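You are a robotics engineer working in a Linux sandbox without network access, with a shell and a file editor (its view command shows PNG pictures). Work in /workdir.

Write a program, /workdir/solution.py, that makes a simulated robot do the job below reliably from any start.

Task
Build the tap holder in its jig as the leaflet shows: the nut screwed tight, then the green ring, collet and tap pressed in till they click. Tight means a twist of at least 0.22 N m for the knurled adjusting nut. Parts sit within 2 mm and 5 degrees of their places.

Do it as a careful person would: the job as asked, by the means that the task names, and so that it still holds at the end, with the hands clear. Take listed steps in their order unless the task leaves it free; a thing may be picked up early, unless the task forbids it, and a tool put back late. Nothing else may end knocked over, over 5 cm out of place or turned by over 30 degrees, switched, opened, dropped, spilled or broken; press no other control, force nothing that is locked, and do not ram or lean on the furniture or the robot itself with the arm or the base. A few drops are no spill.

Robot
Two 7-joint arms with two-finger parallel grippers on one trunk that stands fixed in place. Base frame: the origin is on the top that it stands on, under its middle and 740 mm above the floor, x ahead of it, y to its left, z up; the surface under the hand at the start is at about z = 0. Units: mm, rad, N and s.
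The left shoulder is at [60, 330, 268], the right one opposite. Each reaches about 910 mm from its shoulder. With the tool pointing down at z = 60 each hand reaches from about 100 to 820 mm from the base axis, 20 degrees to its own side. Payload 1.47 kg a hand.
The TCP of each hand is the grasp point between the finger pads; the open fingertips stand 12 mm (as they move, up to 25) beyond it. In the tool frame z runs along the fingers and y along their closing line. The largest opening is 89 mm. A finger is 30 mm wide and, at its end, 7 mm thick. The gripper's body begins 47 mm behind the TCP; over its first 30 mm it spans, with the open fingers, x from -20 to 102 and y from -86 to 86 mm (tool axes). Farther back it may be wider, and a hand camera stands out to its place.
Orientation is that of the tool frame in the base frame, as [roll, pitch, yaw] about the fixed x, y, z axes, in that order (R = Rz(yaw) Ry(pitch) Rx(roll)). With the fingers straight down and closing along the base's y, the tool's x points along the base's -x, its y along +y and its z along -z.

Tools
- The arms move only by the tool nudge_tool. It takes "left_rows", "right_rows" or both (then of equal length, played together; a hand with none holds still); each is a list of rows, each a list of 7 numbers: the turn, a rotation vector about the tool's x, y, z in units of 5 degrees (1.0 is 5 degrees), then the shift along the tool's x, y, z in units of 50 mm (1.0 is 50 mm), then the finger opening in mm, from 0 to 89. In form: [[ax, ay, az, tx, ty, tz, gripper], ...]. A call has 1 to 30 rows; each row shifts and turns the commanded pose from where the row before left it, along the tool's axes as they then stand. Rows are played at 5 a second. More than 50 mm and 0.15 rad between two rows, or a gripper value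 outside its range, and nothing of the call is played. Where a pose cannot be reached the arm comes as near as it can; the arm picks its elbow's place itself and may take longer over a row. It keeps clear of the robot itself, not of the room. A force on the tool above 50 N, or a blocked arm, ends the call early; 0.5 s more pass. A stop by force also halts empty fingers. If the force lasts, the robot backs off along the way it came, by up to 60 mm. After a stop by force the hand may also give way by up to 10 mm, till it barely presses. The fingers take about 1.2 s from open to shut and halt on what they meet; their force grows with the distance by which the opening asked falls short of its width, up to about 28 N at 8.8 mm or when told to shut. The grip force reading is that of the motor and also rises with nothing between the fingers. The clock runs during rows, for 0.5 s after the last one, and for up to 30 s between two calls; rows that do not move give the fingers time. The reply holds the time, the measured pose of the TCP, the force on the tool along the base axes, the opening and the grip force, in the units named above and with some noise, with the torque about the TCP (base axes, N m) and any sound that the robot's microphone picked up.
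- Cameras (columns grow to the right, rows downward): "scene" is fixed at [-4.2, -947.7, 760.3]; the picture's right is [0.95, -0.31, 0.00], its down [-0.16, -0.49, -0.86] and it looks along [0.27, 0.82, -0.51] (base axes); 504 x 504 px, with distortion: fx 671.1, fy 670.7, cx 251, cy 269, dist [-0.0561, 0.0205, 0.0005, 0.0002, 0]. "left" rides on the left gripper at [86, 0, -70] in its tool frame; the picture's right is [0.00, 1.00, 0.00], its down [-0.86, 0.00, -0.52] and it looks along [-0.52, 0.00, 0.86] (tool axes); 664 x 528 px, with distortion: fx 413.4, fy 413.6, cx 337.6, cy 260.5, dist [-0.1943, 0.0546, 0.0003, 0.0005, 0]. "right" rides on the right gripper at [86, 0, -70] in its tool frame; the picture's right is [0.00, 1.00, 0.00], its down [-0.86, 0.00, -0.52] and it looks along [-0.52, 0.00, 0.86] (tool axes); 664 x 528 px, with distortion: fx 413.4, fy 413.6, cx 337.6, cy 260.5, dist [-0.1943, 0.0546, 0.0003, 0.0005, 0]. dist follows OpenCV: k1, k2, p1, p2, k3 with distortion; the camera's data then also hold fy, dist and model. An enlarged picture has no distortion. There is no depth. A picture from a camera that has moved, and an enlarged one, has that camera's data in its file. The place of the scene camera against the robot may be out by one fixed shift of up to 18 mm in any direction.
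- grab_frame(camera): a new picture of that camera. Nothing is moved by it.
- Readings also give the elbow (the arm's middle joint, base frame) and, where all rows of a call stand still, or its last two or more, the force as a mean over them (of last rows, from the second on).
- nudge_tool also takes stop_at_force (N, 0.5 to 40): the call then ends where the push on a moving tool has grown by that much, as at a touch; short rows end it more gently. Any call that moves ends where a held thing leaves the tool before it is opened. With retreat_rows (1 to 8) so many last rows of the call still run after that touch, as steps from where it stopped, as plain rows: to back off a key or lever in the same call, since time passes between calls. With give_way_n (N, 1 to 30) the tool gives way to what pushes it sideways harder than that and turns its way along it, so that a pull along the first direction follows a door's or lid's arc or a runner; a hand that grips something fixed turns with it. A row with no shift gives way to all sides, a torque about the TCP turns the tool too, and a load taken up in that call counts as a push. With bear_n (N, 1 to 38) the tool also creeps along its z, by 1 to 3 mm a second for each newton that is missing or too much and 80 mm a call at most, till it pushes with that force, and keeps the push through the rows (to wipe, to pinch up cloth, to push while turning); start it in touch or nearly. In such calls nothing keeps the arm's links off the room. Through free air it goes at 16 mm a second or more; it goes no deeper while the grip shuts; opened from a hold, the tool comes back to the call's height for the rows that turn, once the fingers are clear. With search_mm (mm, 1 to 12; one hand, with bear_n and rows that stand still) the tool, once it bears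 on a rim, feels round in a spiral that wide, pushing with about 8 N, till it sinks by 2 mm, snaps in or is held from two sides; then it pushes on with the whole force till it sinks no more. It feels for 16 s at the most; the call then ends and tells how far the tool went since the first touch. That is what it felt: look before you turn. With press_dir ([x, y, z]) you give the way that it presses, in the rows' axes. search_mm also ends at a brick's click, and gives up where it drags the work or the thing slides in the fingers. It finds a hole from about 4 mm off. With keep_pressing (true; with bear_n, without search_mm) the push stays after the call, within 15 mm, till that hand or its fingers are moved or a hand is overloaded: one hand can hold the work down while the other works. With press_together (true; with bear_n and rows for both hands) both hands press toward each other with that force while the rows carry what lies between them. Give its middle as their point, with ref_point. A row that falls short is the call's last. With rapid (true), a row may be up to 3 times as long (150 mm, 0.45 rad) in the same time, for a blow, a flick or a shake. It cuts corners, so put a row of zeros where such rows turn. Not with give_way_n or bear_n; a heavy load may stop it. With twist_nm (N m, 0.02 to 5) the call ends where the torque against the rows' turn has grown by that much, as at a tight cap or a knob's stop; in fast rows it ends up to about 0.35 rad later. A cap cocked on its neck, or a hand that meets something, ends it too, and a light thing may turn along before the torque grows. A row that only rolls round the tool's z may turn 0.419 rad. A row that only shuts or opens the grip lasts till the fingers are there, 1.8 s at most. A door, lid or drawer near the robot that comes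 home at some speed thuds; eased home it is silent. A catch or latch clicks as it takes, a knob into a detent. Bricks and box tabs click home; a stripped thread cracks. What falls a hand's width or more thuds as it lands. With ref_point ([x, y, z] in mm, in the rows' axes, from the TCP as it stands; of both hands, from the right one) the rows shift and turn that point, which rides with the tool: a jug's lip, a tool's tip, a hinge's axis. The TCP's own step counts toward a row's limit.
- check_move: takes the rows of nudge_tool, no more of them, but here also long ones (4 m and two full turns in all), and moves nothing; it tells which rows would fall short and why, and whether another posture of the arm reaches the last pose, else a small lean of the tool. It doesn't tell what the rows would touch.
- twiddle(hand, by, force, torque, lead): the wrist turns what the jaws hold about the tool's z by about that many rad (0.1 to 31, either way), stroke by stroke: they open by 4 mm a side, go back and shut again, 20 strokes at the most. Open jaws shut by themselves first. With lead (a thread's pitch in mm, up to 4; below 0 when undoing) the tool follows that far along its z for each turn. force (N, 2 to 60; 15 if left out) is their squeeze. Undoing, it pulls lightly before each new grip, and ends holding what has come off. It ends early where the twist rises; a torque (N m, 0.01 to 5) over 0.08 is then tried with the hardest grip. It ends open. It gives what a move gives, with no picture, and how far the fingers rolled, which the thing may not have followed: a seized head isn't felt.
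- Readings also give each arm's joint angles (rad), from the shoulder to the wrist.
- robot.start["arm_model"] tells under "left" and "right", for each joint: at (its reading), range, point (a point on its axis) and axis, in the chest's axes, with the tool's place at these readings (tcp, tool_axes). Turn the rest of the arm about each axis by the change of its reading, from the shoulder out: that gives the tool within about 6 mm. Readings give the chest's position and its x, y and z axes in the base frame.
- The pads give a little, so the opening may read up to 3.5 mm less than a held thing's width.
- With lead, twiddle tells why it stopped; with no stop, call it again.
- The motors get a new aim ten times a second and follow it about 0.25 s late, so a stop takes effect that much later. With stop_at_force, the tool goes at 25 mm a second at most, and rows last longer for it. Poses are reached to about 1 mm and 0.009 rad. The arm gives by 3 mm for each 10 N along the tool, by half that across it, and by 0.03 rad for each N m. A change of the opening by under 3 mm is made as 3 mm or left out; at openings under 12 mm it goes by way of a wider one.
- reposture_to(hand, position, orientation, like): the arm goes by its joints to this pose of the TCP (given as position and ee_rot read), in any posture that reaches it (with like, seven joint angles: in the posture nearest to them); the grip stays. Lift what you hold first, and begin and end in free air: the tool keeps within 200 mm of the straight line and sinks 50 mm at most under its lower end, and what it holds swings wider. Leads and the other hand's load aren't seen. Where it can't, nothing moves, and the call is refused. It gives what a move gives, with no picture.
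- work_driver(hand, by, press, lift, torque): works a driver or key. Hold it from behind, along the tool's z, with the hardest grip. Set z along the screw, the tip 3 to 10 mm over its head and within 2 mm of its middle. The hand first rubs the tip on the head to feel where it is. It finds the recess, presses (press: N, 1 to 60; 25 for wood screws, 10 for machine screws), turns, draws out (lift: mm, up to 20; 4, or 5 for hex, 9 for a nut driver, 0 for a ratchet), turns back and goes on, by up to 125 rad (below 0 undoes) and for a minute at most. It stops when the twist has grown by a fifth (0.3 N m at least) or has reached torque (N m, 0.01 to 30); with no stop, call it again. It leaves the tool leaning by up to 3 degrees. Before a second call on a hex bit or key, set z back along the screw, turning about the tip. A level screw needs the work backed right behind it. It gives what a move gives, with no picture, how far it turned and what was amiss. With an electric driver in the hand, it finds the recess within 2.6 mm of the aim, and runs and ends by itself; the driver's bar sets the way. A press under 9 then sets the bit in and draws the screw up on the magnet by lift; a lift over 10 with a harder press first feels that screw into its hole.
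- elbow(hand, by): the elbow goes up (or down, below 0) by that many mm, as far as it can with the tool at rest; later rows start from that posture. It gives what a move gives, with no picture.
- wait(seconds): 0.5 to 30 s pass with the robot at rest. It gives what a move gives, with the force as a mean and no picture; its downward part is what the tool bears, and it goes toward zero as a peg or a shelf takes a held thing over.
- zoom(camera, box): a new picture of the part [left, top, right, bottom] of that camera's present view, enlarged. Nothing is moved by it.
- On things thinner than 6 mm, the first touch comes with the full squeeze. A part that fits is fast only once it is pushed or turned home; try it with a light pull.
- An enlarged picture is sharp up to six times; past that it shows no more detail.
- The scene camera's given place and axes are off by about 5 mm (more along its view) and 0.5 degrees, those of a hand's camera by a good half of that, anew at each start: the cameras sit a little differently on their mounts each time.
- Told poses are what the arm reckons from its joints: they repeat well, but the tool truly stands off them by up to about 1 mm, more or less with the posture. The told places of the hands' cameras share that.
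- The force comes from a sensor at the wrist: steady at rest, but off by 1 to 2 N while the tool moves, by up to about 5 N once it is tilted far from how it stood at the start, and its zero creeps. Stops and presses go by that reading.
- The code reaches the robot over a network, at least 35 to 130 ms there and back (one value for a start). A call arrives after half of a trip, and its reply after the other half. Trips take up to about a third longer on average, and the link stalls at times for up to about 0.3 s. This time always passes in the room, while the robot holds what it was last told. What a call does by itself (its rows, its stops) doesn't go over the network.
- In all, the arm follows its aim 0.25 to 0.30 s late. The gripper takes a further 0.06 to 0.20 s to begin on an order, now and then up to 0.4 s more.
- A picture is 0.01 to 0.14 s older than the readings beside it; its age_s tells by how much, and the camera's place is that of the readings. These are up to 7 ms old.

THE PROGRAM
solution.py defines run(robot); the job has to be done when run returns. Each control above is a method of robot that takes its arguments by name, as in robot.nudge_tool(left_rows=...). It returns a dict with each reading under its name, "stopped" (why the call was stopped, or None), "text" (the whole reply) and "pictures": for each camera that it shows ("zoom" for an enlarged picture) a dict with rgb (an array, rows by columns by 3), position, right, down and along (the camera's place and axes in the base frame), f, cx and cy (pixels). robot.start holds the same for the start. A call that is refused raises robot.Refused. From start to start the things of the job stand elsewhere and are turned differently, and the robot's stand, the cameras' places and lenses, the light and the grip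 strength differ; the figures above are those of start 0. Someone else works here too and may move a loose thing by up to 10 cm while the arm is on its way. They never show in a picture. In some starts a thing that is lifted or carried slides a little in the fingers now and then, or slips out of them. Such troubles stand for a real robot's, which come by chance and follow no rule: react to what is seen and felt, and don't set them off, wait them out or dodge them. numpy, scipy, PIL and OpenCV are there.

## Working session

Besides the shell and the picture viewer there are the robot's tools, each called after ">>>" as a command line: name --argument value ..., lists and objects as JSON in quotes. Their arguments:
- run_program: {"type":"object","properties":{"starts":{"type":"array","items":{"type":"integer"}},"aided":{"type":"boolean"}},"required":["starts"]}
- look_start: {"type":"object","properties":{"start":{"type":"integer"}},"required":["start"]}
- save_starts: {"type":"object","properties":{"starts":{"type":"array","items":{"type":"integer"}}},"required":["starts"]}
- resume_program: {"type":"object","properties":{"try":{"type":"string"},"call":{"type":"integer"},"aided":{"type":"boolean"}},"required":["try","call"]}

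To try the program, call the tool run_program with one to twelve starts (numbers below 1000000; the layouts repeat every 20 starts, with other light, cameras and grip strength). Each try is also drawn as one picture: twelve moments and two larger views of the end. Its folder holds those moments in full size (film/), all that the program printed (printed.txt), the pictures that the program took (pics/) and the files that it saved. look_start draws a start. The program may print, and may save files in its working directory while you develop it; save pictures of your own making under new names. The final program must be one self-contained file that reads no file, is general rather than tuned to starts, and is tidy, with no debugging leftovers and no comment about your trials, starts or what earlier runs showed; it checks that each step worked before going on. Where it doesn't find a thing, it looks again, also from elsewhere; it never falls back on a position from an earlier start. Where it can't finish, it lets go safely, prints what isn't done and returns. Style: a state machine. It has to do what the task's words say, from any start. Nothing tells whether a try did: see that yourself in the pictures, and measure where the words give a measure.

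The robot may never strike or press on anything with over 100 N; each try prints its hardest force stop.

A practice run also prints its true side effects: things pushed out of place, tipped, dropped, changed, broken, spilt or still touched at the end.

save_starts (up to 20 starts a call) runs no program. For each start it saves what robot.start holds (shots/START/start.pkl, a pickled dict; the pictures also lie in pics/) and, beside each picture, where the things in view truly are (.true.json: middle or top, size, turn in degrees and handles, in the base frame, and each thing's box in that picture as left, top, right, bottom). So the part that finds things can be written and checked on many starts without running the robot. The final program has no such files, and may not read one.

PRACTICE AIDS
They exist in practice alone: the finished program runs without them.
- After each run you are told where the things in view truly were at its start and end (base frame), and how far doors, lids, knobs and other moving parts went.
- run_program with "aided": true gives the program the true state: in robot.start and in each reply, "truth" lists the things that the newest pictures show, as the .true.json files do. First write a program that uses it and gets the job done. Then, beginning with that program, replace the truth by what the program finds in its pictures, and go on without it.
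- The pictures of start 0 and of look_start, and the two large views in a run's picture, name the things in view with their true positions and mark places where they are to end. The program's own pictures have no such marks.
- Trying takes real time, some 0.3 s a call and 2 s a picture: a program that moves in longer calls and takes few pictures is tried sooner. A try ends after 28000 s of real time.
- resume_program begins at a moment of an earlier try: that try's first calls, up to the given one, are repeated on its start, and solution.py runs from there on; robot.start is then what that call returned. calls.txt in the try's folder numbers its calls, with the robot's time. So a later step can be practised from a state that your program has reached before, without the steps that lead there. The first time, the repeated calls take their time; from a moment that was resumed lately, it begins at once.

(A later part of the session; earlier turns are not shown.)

```bash
cd /workdir && wc -l src/* && cat src/00* src/10* src/20*
```

```text
   14 src/00_head.py
  224 src/10_geometry.py
   90 src/20_things.py
  343 src/30_vision.py
  228 src/40_arm.py
  150 src/50_bench.py
  213 src/55_planner.py
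  490 src/60_job.py
 1752 total
"""Builds the tap holder in its jig. Lengths are in mm, angles in rad, forces in N."""

from copy import copy
from dataclasses import dataclass
from enum import Enum, auto
from functools import cache
from itertools import islice

import cv2
import numpy as np
from scipy.optimize import least_squares
from scipy.spatial import KDTree
from scipy.spatial.transform import Rotation

# ---------------------------------------------------------------- geometry

X, Y, Z = np.eye(3)
deg = np.radians


def unit(v):
    v = np.asarray(v, float)
    return v / np.maximum(np.linalg.norm(v, axis=-1, keepdims=True), 1e-12)


def turn(axis, angle):
    return Rotation.from_rotvec(np.multiply.outer(angle, axis)).as_matrix()


def frame(R=np.eye(3), p=(0, 0, 0)):
    T = np.zeros(np.shape(p)[:-1] + (4, 4))
    T[..., :3, :3], T[..., :3, 3], T[..., 3, 3] = R, p, 1
    return T


def flat(x, y, z=0.0, yaw=0.0):
    """The pose of a thing that stands level."""
    return frame(turn(Z, yaw), (x, y, z))


def shifted(T, by):
    return frame(T[:3, :3], T[:3, 3] + by)


def raised(T, height):
    return shifted(T, Z * max(height - T[2, 3], 0))


def about(origin, R):
    """A rotation round a point."""
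    return frame(R, origin - R @ origin)


def apply(T, p):
    return np.einsum("...ij,...j->...i", T[..., :3, :3], p) + T[..., :3, 3]


def wrap(angle, period=2 * np.pi):
    return (angle + period / 2) % period - period / 2


def heading(v):
    return np.arctan2(v[1], v[0])


def level(angle):
    return np.array([np.cos(angle), np.sin(angle), 0.0])


def angle_between(u, v):
    return np.arccos(np.clip(unit(u) @ unit(v), -1, 1))


def swing(u, v):
    """The shortest rotation that takes direction u to direction v."""
    return turn(unit(np.cross(u, v)), angle_between(u, v))


def rotation_between(A, B):
    """The rotation vector, in A's axes, that takes pose A's axes to pose B's."""
    return Rotation.from_matrix(A[:3, :3].T @ B[:3, :3]).as_rotvec()


def between(A, B, step, sweep):
    """Poses on the straight way from A to B, at most `step` and `sweep` apart; B is the last."""
    spin, shift = rotation_between(A, B), B[:3, 3] - A[:3, 3]
    count = int(np.ceil(max(np.linalg.norm(shift) / step, np.linalg.norm(spin) / sweep, 0.5)))
    shares = np.arange(1, count + 1) / count
    return list(frame(A[:3, :3] @ turn(spin, shares), A[:3, 3] + np.outer(shares, shift)))


def grid(*axes):
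    return np.stack([g.ravel() for g in np.meshgrid(*axes, indexing="ij")], -1)


def span(low, high, step):
    return np.linspace(low, high, int(np.ceil((high - low) / step)) + 1)


def segment(a, b, step):
    """Points along a straight edge, and their tangents."""
    count = max(int(np.linalg.norm(b - a) / step), 1)
    return a + np.outer((np.arange(count) + 0.5) / count, b - a), np.tile(unit(b - a), (count, 1))


def some(count, *arrays):
    """At most `count` rows of the arrays, spread evenly."""
    keep = np.random.default_rng(0).permutation(len(arrays[0]))[:count]
    return [a[keep] for a in arrays]


class Turned:
    """A solid of revolution round an upright axis; its profile of (r, z) rises on the outside."""

    def __init__(self, colour, profile, at=(0, 0)):
        self.colour, self.profile, self.at = colour, np.array(profile, float), np.array([*at, 0.0])
        self.low = self.profile[:, 1].min() - 1
        corners = (self.profile - (0, self.low)) * 10
        table = np.zeros((int(corners[:, 1].max()) + 10, int(corners[:, 0].max()) + 10), np.uint8)
        cv2.fillPoly(table, [corners.round().astype(np.int32)], 1)
        self.table = cv2.erode(table, np.ones((3, 3), np.uint8)).astype(bool)

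    def contains(self, p):
        r = np.hypot(p[..., 0] - self.at[0], p[..., 1] - self.at[1])
        rows, columns = self.table.shape
        row = np.clip((p[..., 2] - self.low) * 10 + 0.5, 0, rows - 1).astype(int)
        return self.table[row, np.minimum(r * 10 + 0.5, columns - 1).astype(int)]

    def circle(self, r, z, step):
        a = span(0, 2 * np.pi, step / max(r, 0.1))[1:]
        return self.at + np.c_[r * np.cos(a), r * np.sin(a), z + 0 * a], np.c_[-np.sin(a), np.cos(a), 0 * a]

    def edges(self, eye, step):
        """The rims, and the sides as they show from the eye."""
        away, bearing = np.hypot(*(eye - self.at)[:2]), heading(eye - self.at)
        for (r, z), (r2, z2) in zip(self.profile, np.roll(self.profile, -1, 0)):
            if r > 0:
                yield self.circle(r, z, step)
            if r == r2 and 0 < r < away and z2 > z + 2:
                for side in (1, -1):
                    foot = self.at + r * level(bearing + side * np.arccos(r / away))
                    yield segment(foot + z * Z, foot + z2 * Z, step)

    def surface(self, step, rims=True):
        for a, b in zip(self.profile, np.roll(self.profile, -1, 0)):
            for r, z in np.vstack([segment(a, b, step)[0]] + [a] * rims):
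                yield self.circle(r, z, step)[0]


class Box:
    """A block along the axes of `at`; `blunt` mm of its upright corners are rounded off."""

    def __init__(self, colour, x, y, z, blunt=0.0, at=np.eye(4)):
        self.low, self.high = np.sort([x, y, z]).T.astype(float)
        self.colour, self.blunt, self.at = colour, blunt, at

    def outside(self, p):
        p = (p - self.at[:3, 3]) @ self.at[:3, :3]
        return np.maximum(self.low - p, p - self.high)

    def contains(self, p):
        return self.outside(p).max(-1) < -0.15

    def corners(self):
        return apply(self.at, grid(*zip(self.low, self.high)))

    def edges(self, eye, step):
        corners = self.corners()
        for i in range(8):
            for bit in (4, 2) if self.blunt else (4, 2, 1):
                if not i & bit:
                    a, b = corners[i], corners[i | bit]
                    yield segment(a + unit(b - a) * self.blunt, b - unit(b - a) * self.blunt, step)

    def surface(self, step, rims=True):
        p = grid(*(span(a, b, step) for a, b in zip(self.low, self.high)))
        faces = ((p == self.low) | (p == self.high)).sum(1)
        yield apply(self.at, p[faces >= 1 if rims else faces == 1])


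class Shape:
    """A rigid thing made of solids; its true edges stray from theirs by about `rough`."""

    def __init__(self, *solids, rough=0.16):
        self.solids, self.rough = solids, rough
        low, high = self.cloud(10.0).min(0), self.cloud(10.0).max(0)
        self.height, self.size, self.middle = high[2], max(high - low), Z * high[2] / 2
        self.stoutness = min(2 * (high - low)[0] / high[2], 1)
        self.round = all(isinstance(s, Turned) and not s.at.any() for s in solids)

    @cache
    def cloud(self, step):
        return np.vstack([p for solid in self.solids for p in solid.surface(step)])

    @cache
    def core(self):
        """Points spread through the inside."""
        cloud = self.cloud(10.0)
        points = np.random.default_rng(0).uniform(cloud.min(0), cloud.max(0), (600, 3))
        return points[self.contains(points)]

    def contains(self, points):
        return np.any([solid.contains(points) for solid in self.solids], 0)

    def hides(self, points, eye):
        """Whether the shape stands between each point and the eye."""
        steps = np.cumsum(np.linspace(0.3, max(self.size / 40, 2), 70))
        return self.contains(points[:, None] + unit(eye - points)[:, None] * steps[:, None]).any(1)

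    def edges(self, eye, count):
        """Points and tangents of the edges that show from the eye."""
        step = self.size * 6 / count
        edges = (edge for solid in self.solids for edge in solid.edges(eye, step))
        points, tangents = map(np.vstack, zip(*edges))
        seen = ~self.hides(points, eye)
        return some(count, points[seen], tangents[seen])

    def patches(self, eye, count):
        """Points of the faces that show from the eye, and their colours."""
        faces = [(p, s.colour) for s in self.solids for p in s.surface(self.size / 20, rims=False)]
        points, colours = some(count * 8, np.vstack([p for p, _ in faces]),
                               np.concatenate([np.full(len(p), colour) for p, colour in faces]))
        seen = ~self.hides(points, eye)
        return points[seen][:count], colours[seen][:count]

    @cache
    def marks(self, bearing, slope, distance):
        """A few edges and patches, as they show from an eye that stands so from the middle."""
        eye = self.middle + distance * (np.cos(slope) * level(bearing) + np.sin(slope) * Z)
        return *self.edges(eye, 56), *self.patches(eye, 16)


def rod(colour, radius, low, high, at=(0, 0)):
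    return Turned(colour, [(0, low), (radius, low), (radius, high), (0, high)], at)


def tube(colour, outer, inner, low, high, at=(0, 0)):
    return Turned(colour, [(inner, low), (outer, low), (outer, high), (inner, high)], at)


# ---------------------------------------------------------------- the things of the job

MAT, PALE, STEEL, SHINY, DARK, COPPER, GOLD, RED, BLUE, GREEN = range(10)


@dataclass(frozen=True)
class Kind:
    """A sort of part. Its own z is its axis, from the end that goes in first."""
    name: str
    shape: Shape
    colour: int         # that marks it out
    mark: float         # where along its axis it has that colour
    width: float        # across the place where it is gripped
    grip: tuple         # the stretch of its axis where it may be gripped
    leans: tuple        # the angles from upright, in degrees, at which it may lie about

    @property
    def is_ring(self):
        return self.shape.height < self.width / 2


def ring(name, colour, outer, top, chamfer=0.0, bottom=0.0, rough=0.16):
    inner, c = 11.95, chamfer
    corners = [(inner + c, bottom), (outer - c, bottom), (outer, bottom + c), (outer, top - c),
               (outer - c, top), (inner + c, top), (inner, top - c), (inner, bottom + c)]
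    shape = Shape(Turned(colour, corners if c else corners[::2]), rough=rough)
    return Kind(name, shape, colour, top / 2, 2 * outer, (0, top + bottom), (0, 14, 28, 42, 58, 74, 90))


FRICTION_DISC = ring("friction disc", COPPER, 22.0, 3.9, chamfer=0.5)
DRIVE_RING = ring("drive ring", SHINY, 24.5, 9.1, rough=0.45)
PRESSURE_PLATE = ring("pressure plate", GOLD, 23.45, 4.9, chamfer=0.55)
WAVE_SPRING = ring("wave spring", BLUE, 21.0, 4.1, bottom=1.2, rough=0.3)
SLIP_WASHER = ring("slip washer", RED, 21.95, 2.9, chamfer=0.5)
NUT = ring("adjusting nut", DARK, 22.1, 12.0, rough=0.2)
GREEN_RING = ring("green ring", GREEN, 17.5, 9.8, chamfer=0.55)
BODY = Kind("holder body", Shape(
    Turned(SHINY, [(0, 0), (13.3, 0), (15.6, 1.9), (15.6, 31.2), (0, 31.2)]),
    Turned(DARK, [(0, 31.2), (24.4, 31.2), (24.4, 37.4), (23.8, 38), (0, 38)]),
    Turned(SHINY, [(0, 38), (11.65, 38), (11.65, 93.6), (10.4, 96), (8.9, 96), (8, 93.4), (8, 76), (0, 76)])),
    DARK, 35, 23.3, (41, 93), (0, 60, 74, 90, 103, 180))
COLLET = Kind("collet", Shape(
    Turned(SHINY, [(0, 0), (6.4, 0), (7.8, 2), (7.8, 17.1), (0, 17.1)]),
    Turned(SHINY, [(0, 17.1), (11.16, 17.1), (11.16, 28.6), (10.7, 29.1), (5.85, 29.1), (4.75, 28), (4.75, 17.5),
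                   (0, 17.5)])),
    SHINY, 16, 22.3, (17.1, 29), (0, 25, 55, 77, 90, 115, 180))
TAP = Kind("tap", Shape(
    rod(SHINY, 4.55, 0, 57.9), Turned(GOLD, [(0, 57.9), (5.9, 57.9), (5.9, 83), (4.9, 85), (0, 85)])),
    GOLD, 71, 11.8, (58, 83), (0, 75, 89, 104))
PLAINEST_FIRST = [BODY, SLIP_WASHER, WAVE_SPRING, GREEN_RING, FRICTION_DISC, PRESSURE_PLATE, TAP, NUT, DRIVE_RING,
                  COLLET]
KIND_OF = {kind.shape: kind for kind in PLAINEST_FIRST}

SHAFT_END = Shape(Turned(SHINY, [(0, 70), (11.65, 70), *BODY.shape.solids[2].profile[2:]]))
JIG = Shape(
    Box(STEEL, (-45, 45), (-60, 60), (0, 9), blunt=5), Box(STEEL, (-44, 44), (-59, 59), (1, 10), blunt=5),
    Turned(STEEL, [(15.9, 10), (30, 10), (30, 37.4), (29.4, 38), (17.3, 38), (15.9, 36.6)]),
    *(rod(DARK, 5.35, 9, 10.2, (34 * x, 49 * y)) for x, y in grid((1, -1), (1, -1))),
    *(Box(DARK, (5.5 * x, 14.35 * x), (17.25 * y, 25.95 * y), (38, 46)) for x, y in grid((1, -1), (1, -1))))


@dataclass(frozen=True)
class Board:
    """A board's shape, bare and with its parts on it, and the places made for these."""
    bare: Shape
    full: Shape
    stations: list


def board(stations, *fixtures):
    pedestal = [(0, 10), (17, 10), (17, 20), (10.3, 20), (10.3, 25), (0, 25)]
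    rings = [(kind, place[:2]) for kind, place in stations if kind.is_ring]
    solids = [Box(PALE, (-115, 115), (-75, 75), (0, 10), blunt=8), *fixtures]
    solids += [Turned(STEEL, pedestal, at) for _, at in rings]
    stock = [Turned(kind.colour, kind.shape.solids[0].profile + (0, 20), at) for kind, at in rings]
    return Board(Shape(*solids), Shape(*solids, *stock), stations)


BOARDS = [
    board([(FRICTION_DISC, (-76, -38, 20)), (FRICTION_DISC, (-76, 38, 20)), (DRIVE_RING, (0, -38, 20)),
           (WAVE_SPRING, (0, 38, 20)), (SLIP_WASHER, (76, 38, 20))], tube(STEEL, 21.3, 17.7, 10, 20.7, (76, -38))),
    board([(NUT, (-76, -38, 20)), (PRESSURE_PLATE, (0, -38, 20)), (WAVE_SPRING, (76, -38, 20)), (TAP, (76, 38, 10))],
          rod(STEEL, 10.5, 10, 15, (-76, 38)), tube(STEEL, 13, 8.6, 10, 25, (0, 38)),
          tube(STEEL, 11, 5.6, 10, 31.5, (76, 38)))]
LEAFLET = Shape(Box(PALE, (-210, 210), (0, 301), (-11, 0), at=frame(turn(X, deg(60.2)), (0, -97.3, 5.5))),
                Box(PALE, (-210, 210), (0, 260), (0, 12), at=frame(turn(X, deg(100)), (0, 96, 0))), rough=1.5)
TRUNK = Shape(rod(PALE, 55, 0, 700), *(rod(PALE, radius, 0, top, (60, y))
                                       for y in (330, -330) for radius, top in ((66, 16), (55, 340))))
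```

```bash
cd /workdir && cat src/30*
```

```text
# ---------------------------------------------------------------- seeing

LENS = frame(np.array([[0, 1, 0], [-0.8563, 0, -0.5165], [-0.5165, 0, 0.8563]]).T, (86, 0, -70))

# Tints as log(red / green) and log(blue / green), taken from grey.
TINTS = {MAT: (-0.24, -0.10), COPPER: (0.38, -0.27), GOLD: (0.22, -0.71), RED: (1.05, -0.07),
         BLUE: (-0.47, 0.54), GREEN: (-0.74, -0.43)}


def tint_and_light(rgb):
    c = np.log(np.asarray(rgb, np.float32) + 6)
    return c[..., ::2] - c[..., 1:2], c.mean(-1)


def ramp(x, zero, one):
    return np.clip((x - zero) / (one - zero), 0, 1)


def gradients(rgb):
    """The edge strength of each pixel, and the same as a complex number at twice the edge's angle."""
    image = cv2.GaussianBlur(np.sqrt(rgb.astype(np.float32) / 255), (0, 0), 0.6)
    slope = (cv2.Sobel(image, -1, 1, 0) + 1j * cv2.Sobel(image, -1, 0, 1)) / 8
    return (abs(slope) ** 2).sum(-1), -(slope ** 2).sum(-1)


class Camera:
    """A hand's camera: its lens, how it truly sits on its mount, and its colour cast."""

    def __init__(self, picture):
        self.f, self.centre = picture["f"], np.array([picture["cx"], picture["cy"]])
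        self.size, self.barrel = np.array(picture["rgb"].shape[1::-1]), picture["dist"][0]
        self.mount = np.eye(4)
        tint, light = tint_and_light(cv2.blur(picture["rgb"], (5, 5)))
        on_mat = tint.mean(-1) < -0.11
        self.grey, self.light = np.median(tint[on_mat], 0) - TINTS[MAT], np.median(light[on_mat])

    def box(self, tool, target, radius):
        if target is None:
            return [0, 0, *self.size.tolist()]
        p = apply(np.linalg.inv(tool @ LENS @ self.mount), target)
        u = p[:2] / p[2]
        half = np.minimum(self.f * radius / p[2] * self.size / self.size[1], self.size / 2)
        middle = np.clip(self.centre + self.f * u * (1 + self.barrel * min(u @ u, 0.6)), half, self.size - half)
        return np.r_[middle - half, middle + half].round().astype(int).tolist()

    def colours(self, rgb):
        """How well each pixel goes with each colour, from 0 to 1."""
        tint, light = tint_and_light(rgb)
        tint, maps = tint - self.grey, {}
        for colour, pure in TINTS.items():
            strength = np.clip(tint @ pure / np.dot(pure, pure), 0.75, 1.3 if colour == MAT else 1.7)
            miss = np.linalg.norm(tint - strength[..., None] * pure, axis=-1)
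            maps[colour] = ramp(miss / (0.05 + 0.16 * np.linalg.norm(pure)), 1.6, 0.8)
        on_mat = maps[MAT] > 0.9
        light = light - (np.median(light[on_mat]) if on_mat.mean() > 0.1 else self.light)
        grey = ramp(np.linalg.norm(tint, axis=-1), 0.28, 0.16) * (1 - maps[MAT])
        maps[PALE] = grey * ramp(light, 0.2, 0.45)
        maps[STEEL] = grey * ramp(light, -1.2, -0.7) * (1 - 0.7 * maps[PALE])
        maps[SHINY] = grey
        maps[DARK] = ramp(light, -0.3, -0.8) * ramp(np.linalg.norm(tint, axis=-1), 0.4, 0.25) * (1 - maps[MAT])
        return np.float32([maps[colour] for colour in sorted(maps)])


class View:
    """One picture from a hand, and what it tells about shapes in given poses."""

    def __init__(self, picture, camera, tool, opening):
        axes = np.array([picture["right"], picture["down"], picture["along"]]).T
        self.told = frame(Rotation.from_matrix(axes).as_matrix(), picture["position"])
        self.camera, self.tool, self.opening, self.rgb = camera, tool, opening, picture["rgb"]
        self.f, self.centre = picture["f"], np.array([picture["cx"], picture["cy"]])
        self.size = np.array(self.rgb.shape[1::-1])
        strength, edge = gradients(self.rgb)
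        self.edge = np.dstack([edge.real, edge.imag]).astype(np.float32)
        self.faint = max(12 * np.median(strength), 4e-5)
        self.fingers = np.zeros(self.rgb.shape[:2], np.float32)
        for block in fingers(opening + 2, opening - 1)[:6]:
            cv2.fillConvexPoly(self.fingers, self.outline(apply(tool, block.corners())), 1)
        self.colours_count = self.edges_count = 1 - self.fingers
        self.streaks_count, self.scaled = False, {}

    @property
    def pose(self):
        return self.told @ self.camera.mount

    @property
    def eye(self):
        return self.pose[:3, 3]

    def project(self, points):
        p = (points - self.eye) @ self.pose[:3, :3]
        return p[..., :2] / np.maximum(p[..., 2:], 5) * self.f + self.centre

    def outline(self, points):
        return cv2.convexHull(self.project(points).clip(-3000, 3000).astype(np.int32))

    def apart_from(self, things, colour):
        """This view, less what could be taken for a part of the colour. On a low flat top of such a colour,
        the colour counts only where there are edges."""
        known, rims, tops = np.zeros((3, *self.fingers.shape), np.float32)
        for thing in things:
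            band = 3 + int((2 + 0.02 * thing.shape.size) * self.f / np.linalg.norm(thing.centre - self.eye))
            for solid in thing.shape.solids:
                if colour in (solid.colour, SHINY) or thing.shape in (LEAFLET, TRUNK):
                    points = apply(thing.pose, np.vstack(list(solid.surface(12.0))))
                    outline, low = self.outline(points), points[:, 2].max() < 10.1
                    cv2.fillConvexPoly(tops if low else known, outline, 1)
                    cv2.polylines(rims if low else known, [outline], True, 1, band)
        view = copy(self)
        view.edges_count, view.scaled = self.edges_count * (1 - known) * (1 - rims), {}
        busy = cv2.GaussianBlur(np.linalg.norm(self.edge, axis=-1) * view.edges_count, (0, 0), 5)
        view.colours_count = self.colours_count * (1 - known) * np.where(tops + rims, ramp(busy, 2e-4, 1.2e-3), 1)
        return view

    def with_streaks(self):
        """This view, with polished steel told by its streaks; close up, it mirrors the mat as much as it is grey."""
        view = copy(self)
        view.streaks_count, view.scaled = True, {}
        return view

    def bearings(self, points, tangents):
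        """The directions of edges in the picture, as complex numbers."""
        return unit(self.project(points + 0.01 * tangents) - self.project(points)) @ (1, 1j)

    def shows(self, points, screens=()):
        """Whether each point is in the picture, and neither behind a finger nor behind one of the screens."""
        pixel = self.project(points)
        column, row = pixel.clip(0, self.size - 1).astype(int).T
        past_fingers = (abs(apply(np.linalg.inv(self.tool), points)[:, 1]) < self.opening / 2 + 0.3) | (
            self.fingers[row, column] == 0)
        shown = ((pixel > 3) & (pixel < self.size - 4)).all(1) & past_fingers
        for thing in screens:
            shown[shown] = ~thing.hides(points[shown], self.eye)
        return shown

    def maps(self, grain, place):
        """The picture's scale, edge directions and colours, coarse enough for errors of `grain` at the place."""
        depth = max((place - self.eye) @ self.pose[:3, 2], 50)
        level_of_detail = min(round(3 * np.log2(2.5 / grain * depth / self.f)), 0)
        if level_of_detail not in self.scaled:
            scale = 2 ** (level_of_detail / 3)
            rgb = cv2.resize(self.rgb, None, fx=scale, fy=scale, interpolation=cv2.INTER_AREA)
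            colours_count, edges_count = (cv2.resize(mask, rgb.shape[1::-1], interpolation=cv2.INTER_NEAREST)
                                          for mask in (self.colours_count, self.edges_count))
            colours, (strength, edge) = self.camera.colours(rgb), gradients(rgb)
            if self.streaks_count:
                busy = ramp(cv2.GaussianBlur(strength, (0, 0), 2), 2e-4, 1.5e-3)
                colours[SHINY] = np.maximum(0.4 * colours[SHINY], busy * (0.7 + 0.3 * colours[SHINY]))
            strength, real, imag = (cv2.GaussianBlur(a, (0, 0), 1.0) for a in (strength, edge.real, edge.imag))
            directions = np.float32([real, imag] / (strength + 1.2e-4))
            layers = np.vstack([colours * colours_count, directions * edges_count])
            self.scaled[level_of_detail] = scale, np.pad(layers, ((0, 0), (1, 1), (1, 1)))
        return self.scaled[level_of_detail]

    def sampler(self, places, offsets, grain):
        """A function that reads layers of the maps at each offset from each place."""
        scale, layers = self.maps(grain, places.mean(0))
        rows, columns = layers.shape[1:]
        lens = self.pose[:3, :3] @ np.array([[self.f * scale, 0, 0], [0, self.f * scale, 0],
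                                             [*(self.centre + 0.5) * scale + 1, 1]])
        a, b = np.float32((places - self.eye) @ lens).T, np.float32(offsets @ lens).T
        near = 1 / np.maximum(a[2, :, None] + b[2], 5)
        column = ((a[0, :, None] + b[0]) * near).clip(0, columns - 1).astype(np.int32)
        row = ((a[1, :, None] + b[1]) * near).clip(0, rows - 1).astype(np.int32)
        at = row * columns + column
        return lambda layer, which: layers.take(at[:, which] + np.int32(layer) * (rows * columns))

    def score(self, shape, attitude, places, grain):
        """How well the picture goes with the shape in this attitude at each of the places."""
        place, R = places.mean(0), attitude[:3, :3]
        eye = (self.eye - place - attitude[:3, 3]) @ R - shape.middle
        bearing = heading(eye) if shape.round else round(heading(eye) * 3) / 3
        marks = shape.marks(0 if shape.round else bearing, round(np.arcsin(unit(eye)[2]) * 12) / 12,
                            1.5 ** round(np.log(np.linalg.norm(eye)) / np.log(1.5)))
        if shape.round:
            R = R @ turn(Z, bearing)
        points, tangents, patches, colours = marks
        offsets, count = np.vstack([points, patches]) @ R.T + attitude[:3, 3], len(points)
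        doubled = self.bearings(place + offsets[:count], tangents @ R.T) ** 2 / count
        read = self.sampler(places, offsets, grain)
        edges = read(-2, slice(count)) @ doubled.real + read(-1, slice(count)) @ doubled.imag
        return edges + 0.4 * read(colours, slice(count, None)).mean(1)

    def tinted(self, colour, places, radius):
        """The share of the picture round each place that has this colour."""
        around = grid(*[np.linspace(-radius, radius, 7)] * 2, [0])
        return self.sampler(places, around, 2.5)(colour, slice(None)).mean(1)

    def match(self, points, tangents, reach):
        """Looks across each edge of a shape for edges in the picture. Gives, in mm at the point: the
        direction across, the distances to the best few edges, their strengths, and a pixel's size."""
        pixel, across = self.project(points), self.bearings(points, tangents) * 1j
        grain = (points - self.eye) @ self.pose[:3, 2] / self.f
        steps = span(-1, 1, 0.5 / (reach / grain.mean() + 2.5)) * (reach / grain.mean() + 2.5)
        path = (pixel @ (1, 1j))[:, None] + across[:, None] * steps
        edge = cv2.remap(self.edge, np.float32(path.real), np.float32(path.imag), cv2.INTER_CUBIC) @ (1, 1j)
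        along = np.maximum((edge * -across[:, None].conj() ** 2).real, 0)
        power = along ** 3 / (abs(edge) ** 2 + 1e-18)
        before, here, after = power[:, :-2], power[:, 1:-1], power[:, 2:]
        peaks = np.where((here >= before) & (here > after), here / (here + self.faint), 0)
        exact = steps[1:-1] + (steps[1] - steps[0]) * np.clip(
            (after - before) / (4 * here - 2 * before - 2 * after + 1e-12), -0.5, 0.5)
        best = np.argsort(-peaks * np.exp(-(steps[1:-1] / steps[-1]) ** 2), 1)[:, :6]
        normal = np.c_[across.real, across.imag]
        inward = np.c_[normal, -(normal * (pixel - self.centre)).sum(1) / self.f] @ self.pose[:3, :3].T
        return inward, np.take_along_axis(exact, best, 1) * grain[:, None], np.take_along_axis(peaks, best, 1), grain


@dataclass(eq=False)
class Thing:
    """A shape in a pose, and how well the pictures went with that."""
    shape: Shape
    pose: np.ndarray
    outline: float = 0.0
    colour: float = 0.0

    @property
    def quality(self):
        return self.outline + 0.4 * self.colour

    @property
    def centre(self):
        return apply(self.pose, self.shape.middle)

    @property
    def axis(self):
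        return self.pose[:3, 2]

    def cloud(self, step):
        return apply(self.pose, self.shape.cloud(step))

    def hides(self, points, eye):
        own = np.linalg.inv(self.pose)
        return self.shape.hides(apply(own, points), apply(own, eye))


def search(views, shape, attitudes, places, grain):
    """For each attitude and each cell of the places, the pose that goes best with the views, after its score."""
    if not len(places):
        return
    cell = 0.3 * min(np.linalg.norm(view.eye - places.mean(0)) for view in views)
    cells = np.unique(((places - places.min(0)) // cell) @ (1, 100, 10000), return_inverse=True)[1]
    for spots in (places[cells == i] for i in range(cells.max() + 1)):
        shown = np.array([view.shows(spots + attitudes[0][:3, 3]) for view in views])
        for attitude in attitudes if shown.any() else ():
            score = sum(view.score(shape, attitude, spots, grain) * s for view, s in zip(views, shown) if s.any())
            score = score / (shown.sum(0) + 0.3)
            yield score.max(), shifted(attitude, spots[score.argmax()])


def best_few(shape, scored, count):
    """The poses with the best scores, of those that differ from each other."""
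    poses, probes = [], np.array([[0, 0, 0], [0, 0, shape.size], [shape.size / 2 * (not shape.round), 0, 0]])
    for _, pose in sorted(scored, key=lambda s: -s[0])[:400]:
        if all(abs(apply(pose, probes) - apply(other, probes)).max() > shape.size * 0.3 for other in poses):
            poses.append(pose)
    return poses[:count]


def showing(views, place):
    return [view for view in views if view.shows(place[None])[0]]


def nudged(origin, axes, change):
    return shifted(about(origin, turn(axes @ change[3:], 1.0)), axes @ change[:3])


def align(views, shape, pose, spread, reach, axes=np.eye(3), screens=()):
    """Fits the shape's edges to those in the views. `spread` tells how far the pose may be out, in three
    shifts and three turns along the axes."""
    thing, total = Thing(shape, pose), np.zeros(6)
    for stage in (1.0, 0.6, 0.3):
        parts, outlines = [], []
        for view in views:
            points, tangents = shape.edges(apply(np.linalg.inv(thing.pose), view.eye), 300)
            worth = np.where(abs(tangents[:, 2]) > 0.9, shape.stoutness, 1)
            points, tangents = apply(thing.pose, points), tangents @ thing.pose[:3, :3].T
            shown = view.shows(points, screens)
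            outlines.append(max(worth[shown].sum(), 0.6 * worth.sum()))
            if shown.sum() > 10:
                inward, gaps, strengths, grain = view.match(points[shown], tangents[shown], reach * stage)
                levers = np.c_[inward @ axes, np.cross(points[shown] - thing.centre, inward) @ axes]
                fine = np.maximum(0.7 * grain, shape.rough + 0.09 * (len(views) > 1))
                parts.append((levers * spread, gaps, strengths, fine, worth[shown]))
        if not parts:
            return thing
        rows, gaps, strengths, fine, worth = map(np.concatenate, zip(*parts))
        change = np.zeros(6)
        for share in np.linspace(0.6, 0.25 if stage > 0.5 else 0.0, 6):
            width = np.maximum(reach * stage * share, fine)
            pull = strengths * np.exp(-0.5 * ((gaps - (rows @ change)[:, None]) / width[:, None]) ** 2)
            weight = pull.sum(1) / (pull.sum(1) + 0.25) / width ** 2 / 4
            wanted = (pull * gaps).sum(1) / (pull.sum(1) + 1e-9)
            change = np.linalg.solve(rows.T @ (rows * weight[:, None]) + np.eye(6),
                                     rows.T @ (weight * wanted) - total)
        total += change
        pull = strengths * np.exp(-0.5 * ((gaps - (rows @ change)[:, None]) / (1.5 * fine[:, None])) ** 2)
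        thing = Thing(shape, nudged(thing.centre, axes, change * spread) @ thing.pose,
                      pull.max(1) @ worth / sum(outlines))
    thing.colour = np.mean([colour_share(view, thing, screens) for view in views])
    return thing


def colour_share(view, thing, screens):
    """How well the thing's faces have their colours in the view."""
    points, colours = thing.shape.patches(apply(np.linalg.inv(thing.pose), view.eye), 80)
    points = apply(thing.pose, points)
    shown = view.shows(points, screens)
    if not shown.any():
        return 0.0
    place = thing.centre[None]
    return view.sampler(place, points[shown] - place, 1.0)(colours[shown], slice(None)).mean()


def is_sure(thing):
    if thing is None or thing.outline < (0.55 if thing.shape is COLLET.shape else 0.42):
        return False
    return thing.colour > (0.2 if thing.outline > 0.62 else 0.35)


def fit_mount(views, thing):
    """Sets the camera's mount so that its views agree on where a level thing stands; gives the thing."""
    probes, seen = some(12, thing.shape.cloud(10.0))[0], {}
    for view in views:
        fit = align([view], thing.shape, thing.pose, [8, 8, 4, 0.01, 0.01, 0.05], 12)
        fit = align([view], thing.shape, fit.pose, [2, 2, 3, 0.01, 0.01, 0.02], 3)
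        if is_sure(fit):
            seen[view] = view.project(apply(fit.pose, probes))
    if len(seen) < 4:
        return None

    def placed(change):
        views[0].camera.mount = nudged(np.zeros(3), np.eye(3), change[:6] * np.repeat([2.5, 0.005], 3))
        return Thing(thing.shape, thing.pose @ flat(*change[6:8], 0, change[8]))

    def misfit(change):
        points = apply(placed(change).pose, probes)
        return np.r_[change[:6], np.ravel([(view.project(points) - pixels) / view.f / 0.006
                                           for view, pixels in seen.items()])]

    return placed(least_squares(misfit, np.zeros(9), loss="soft_l1").x)
```

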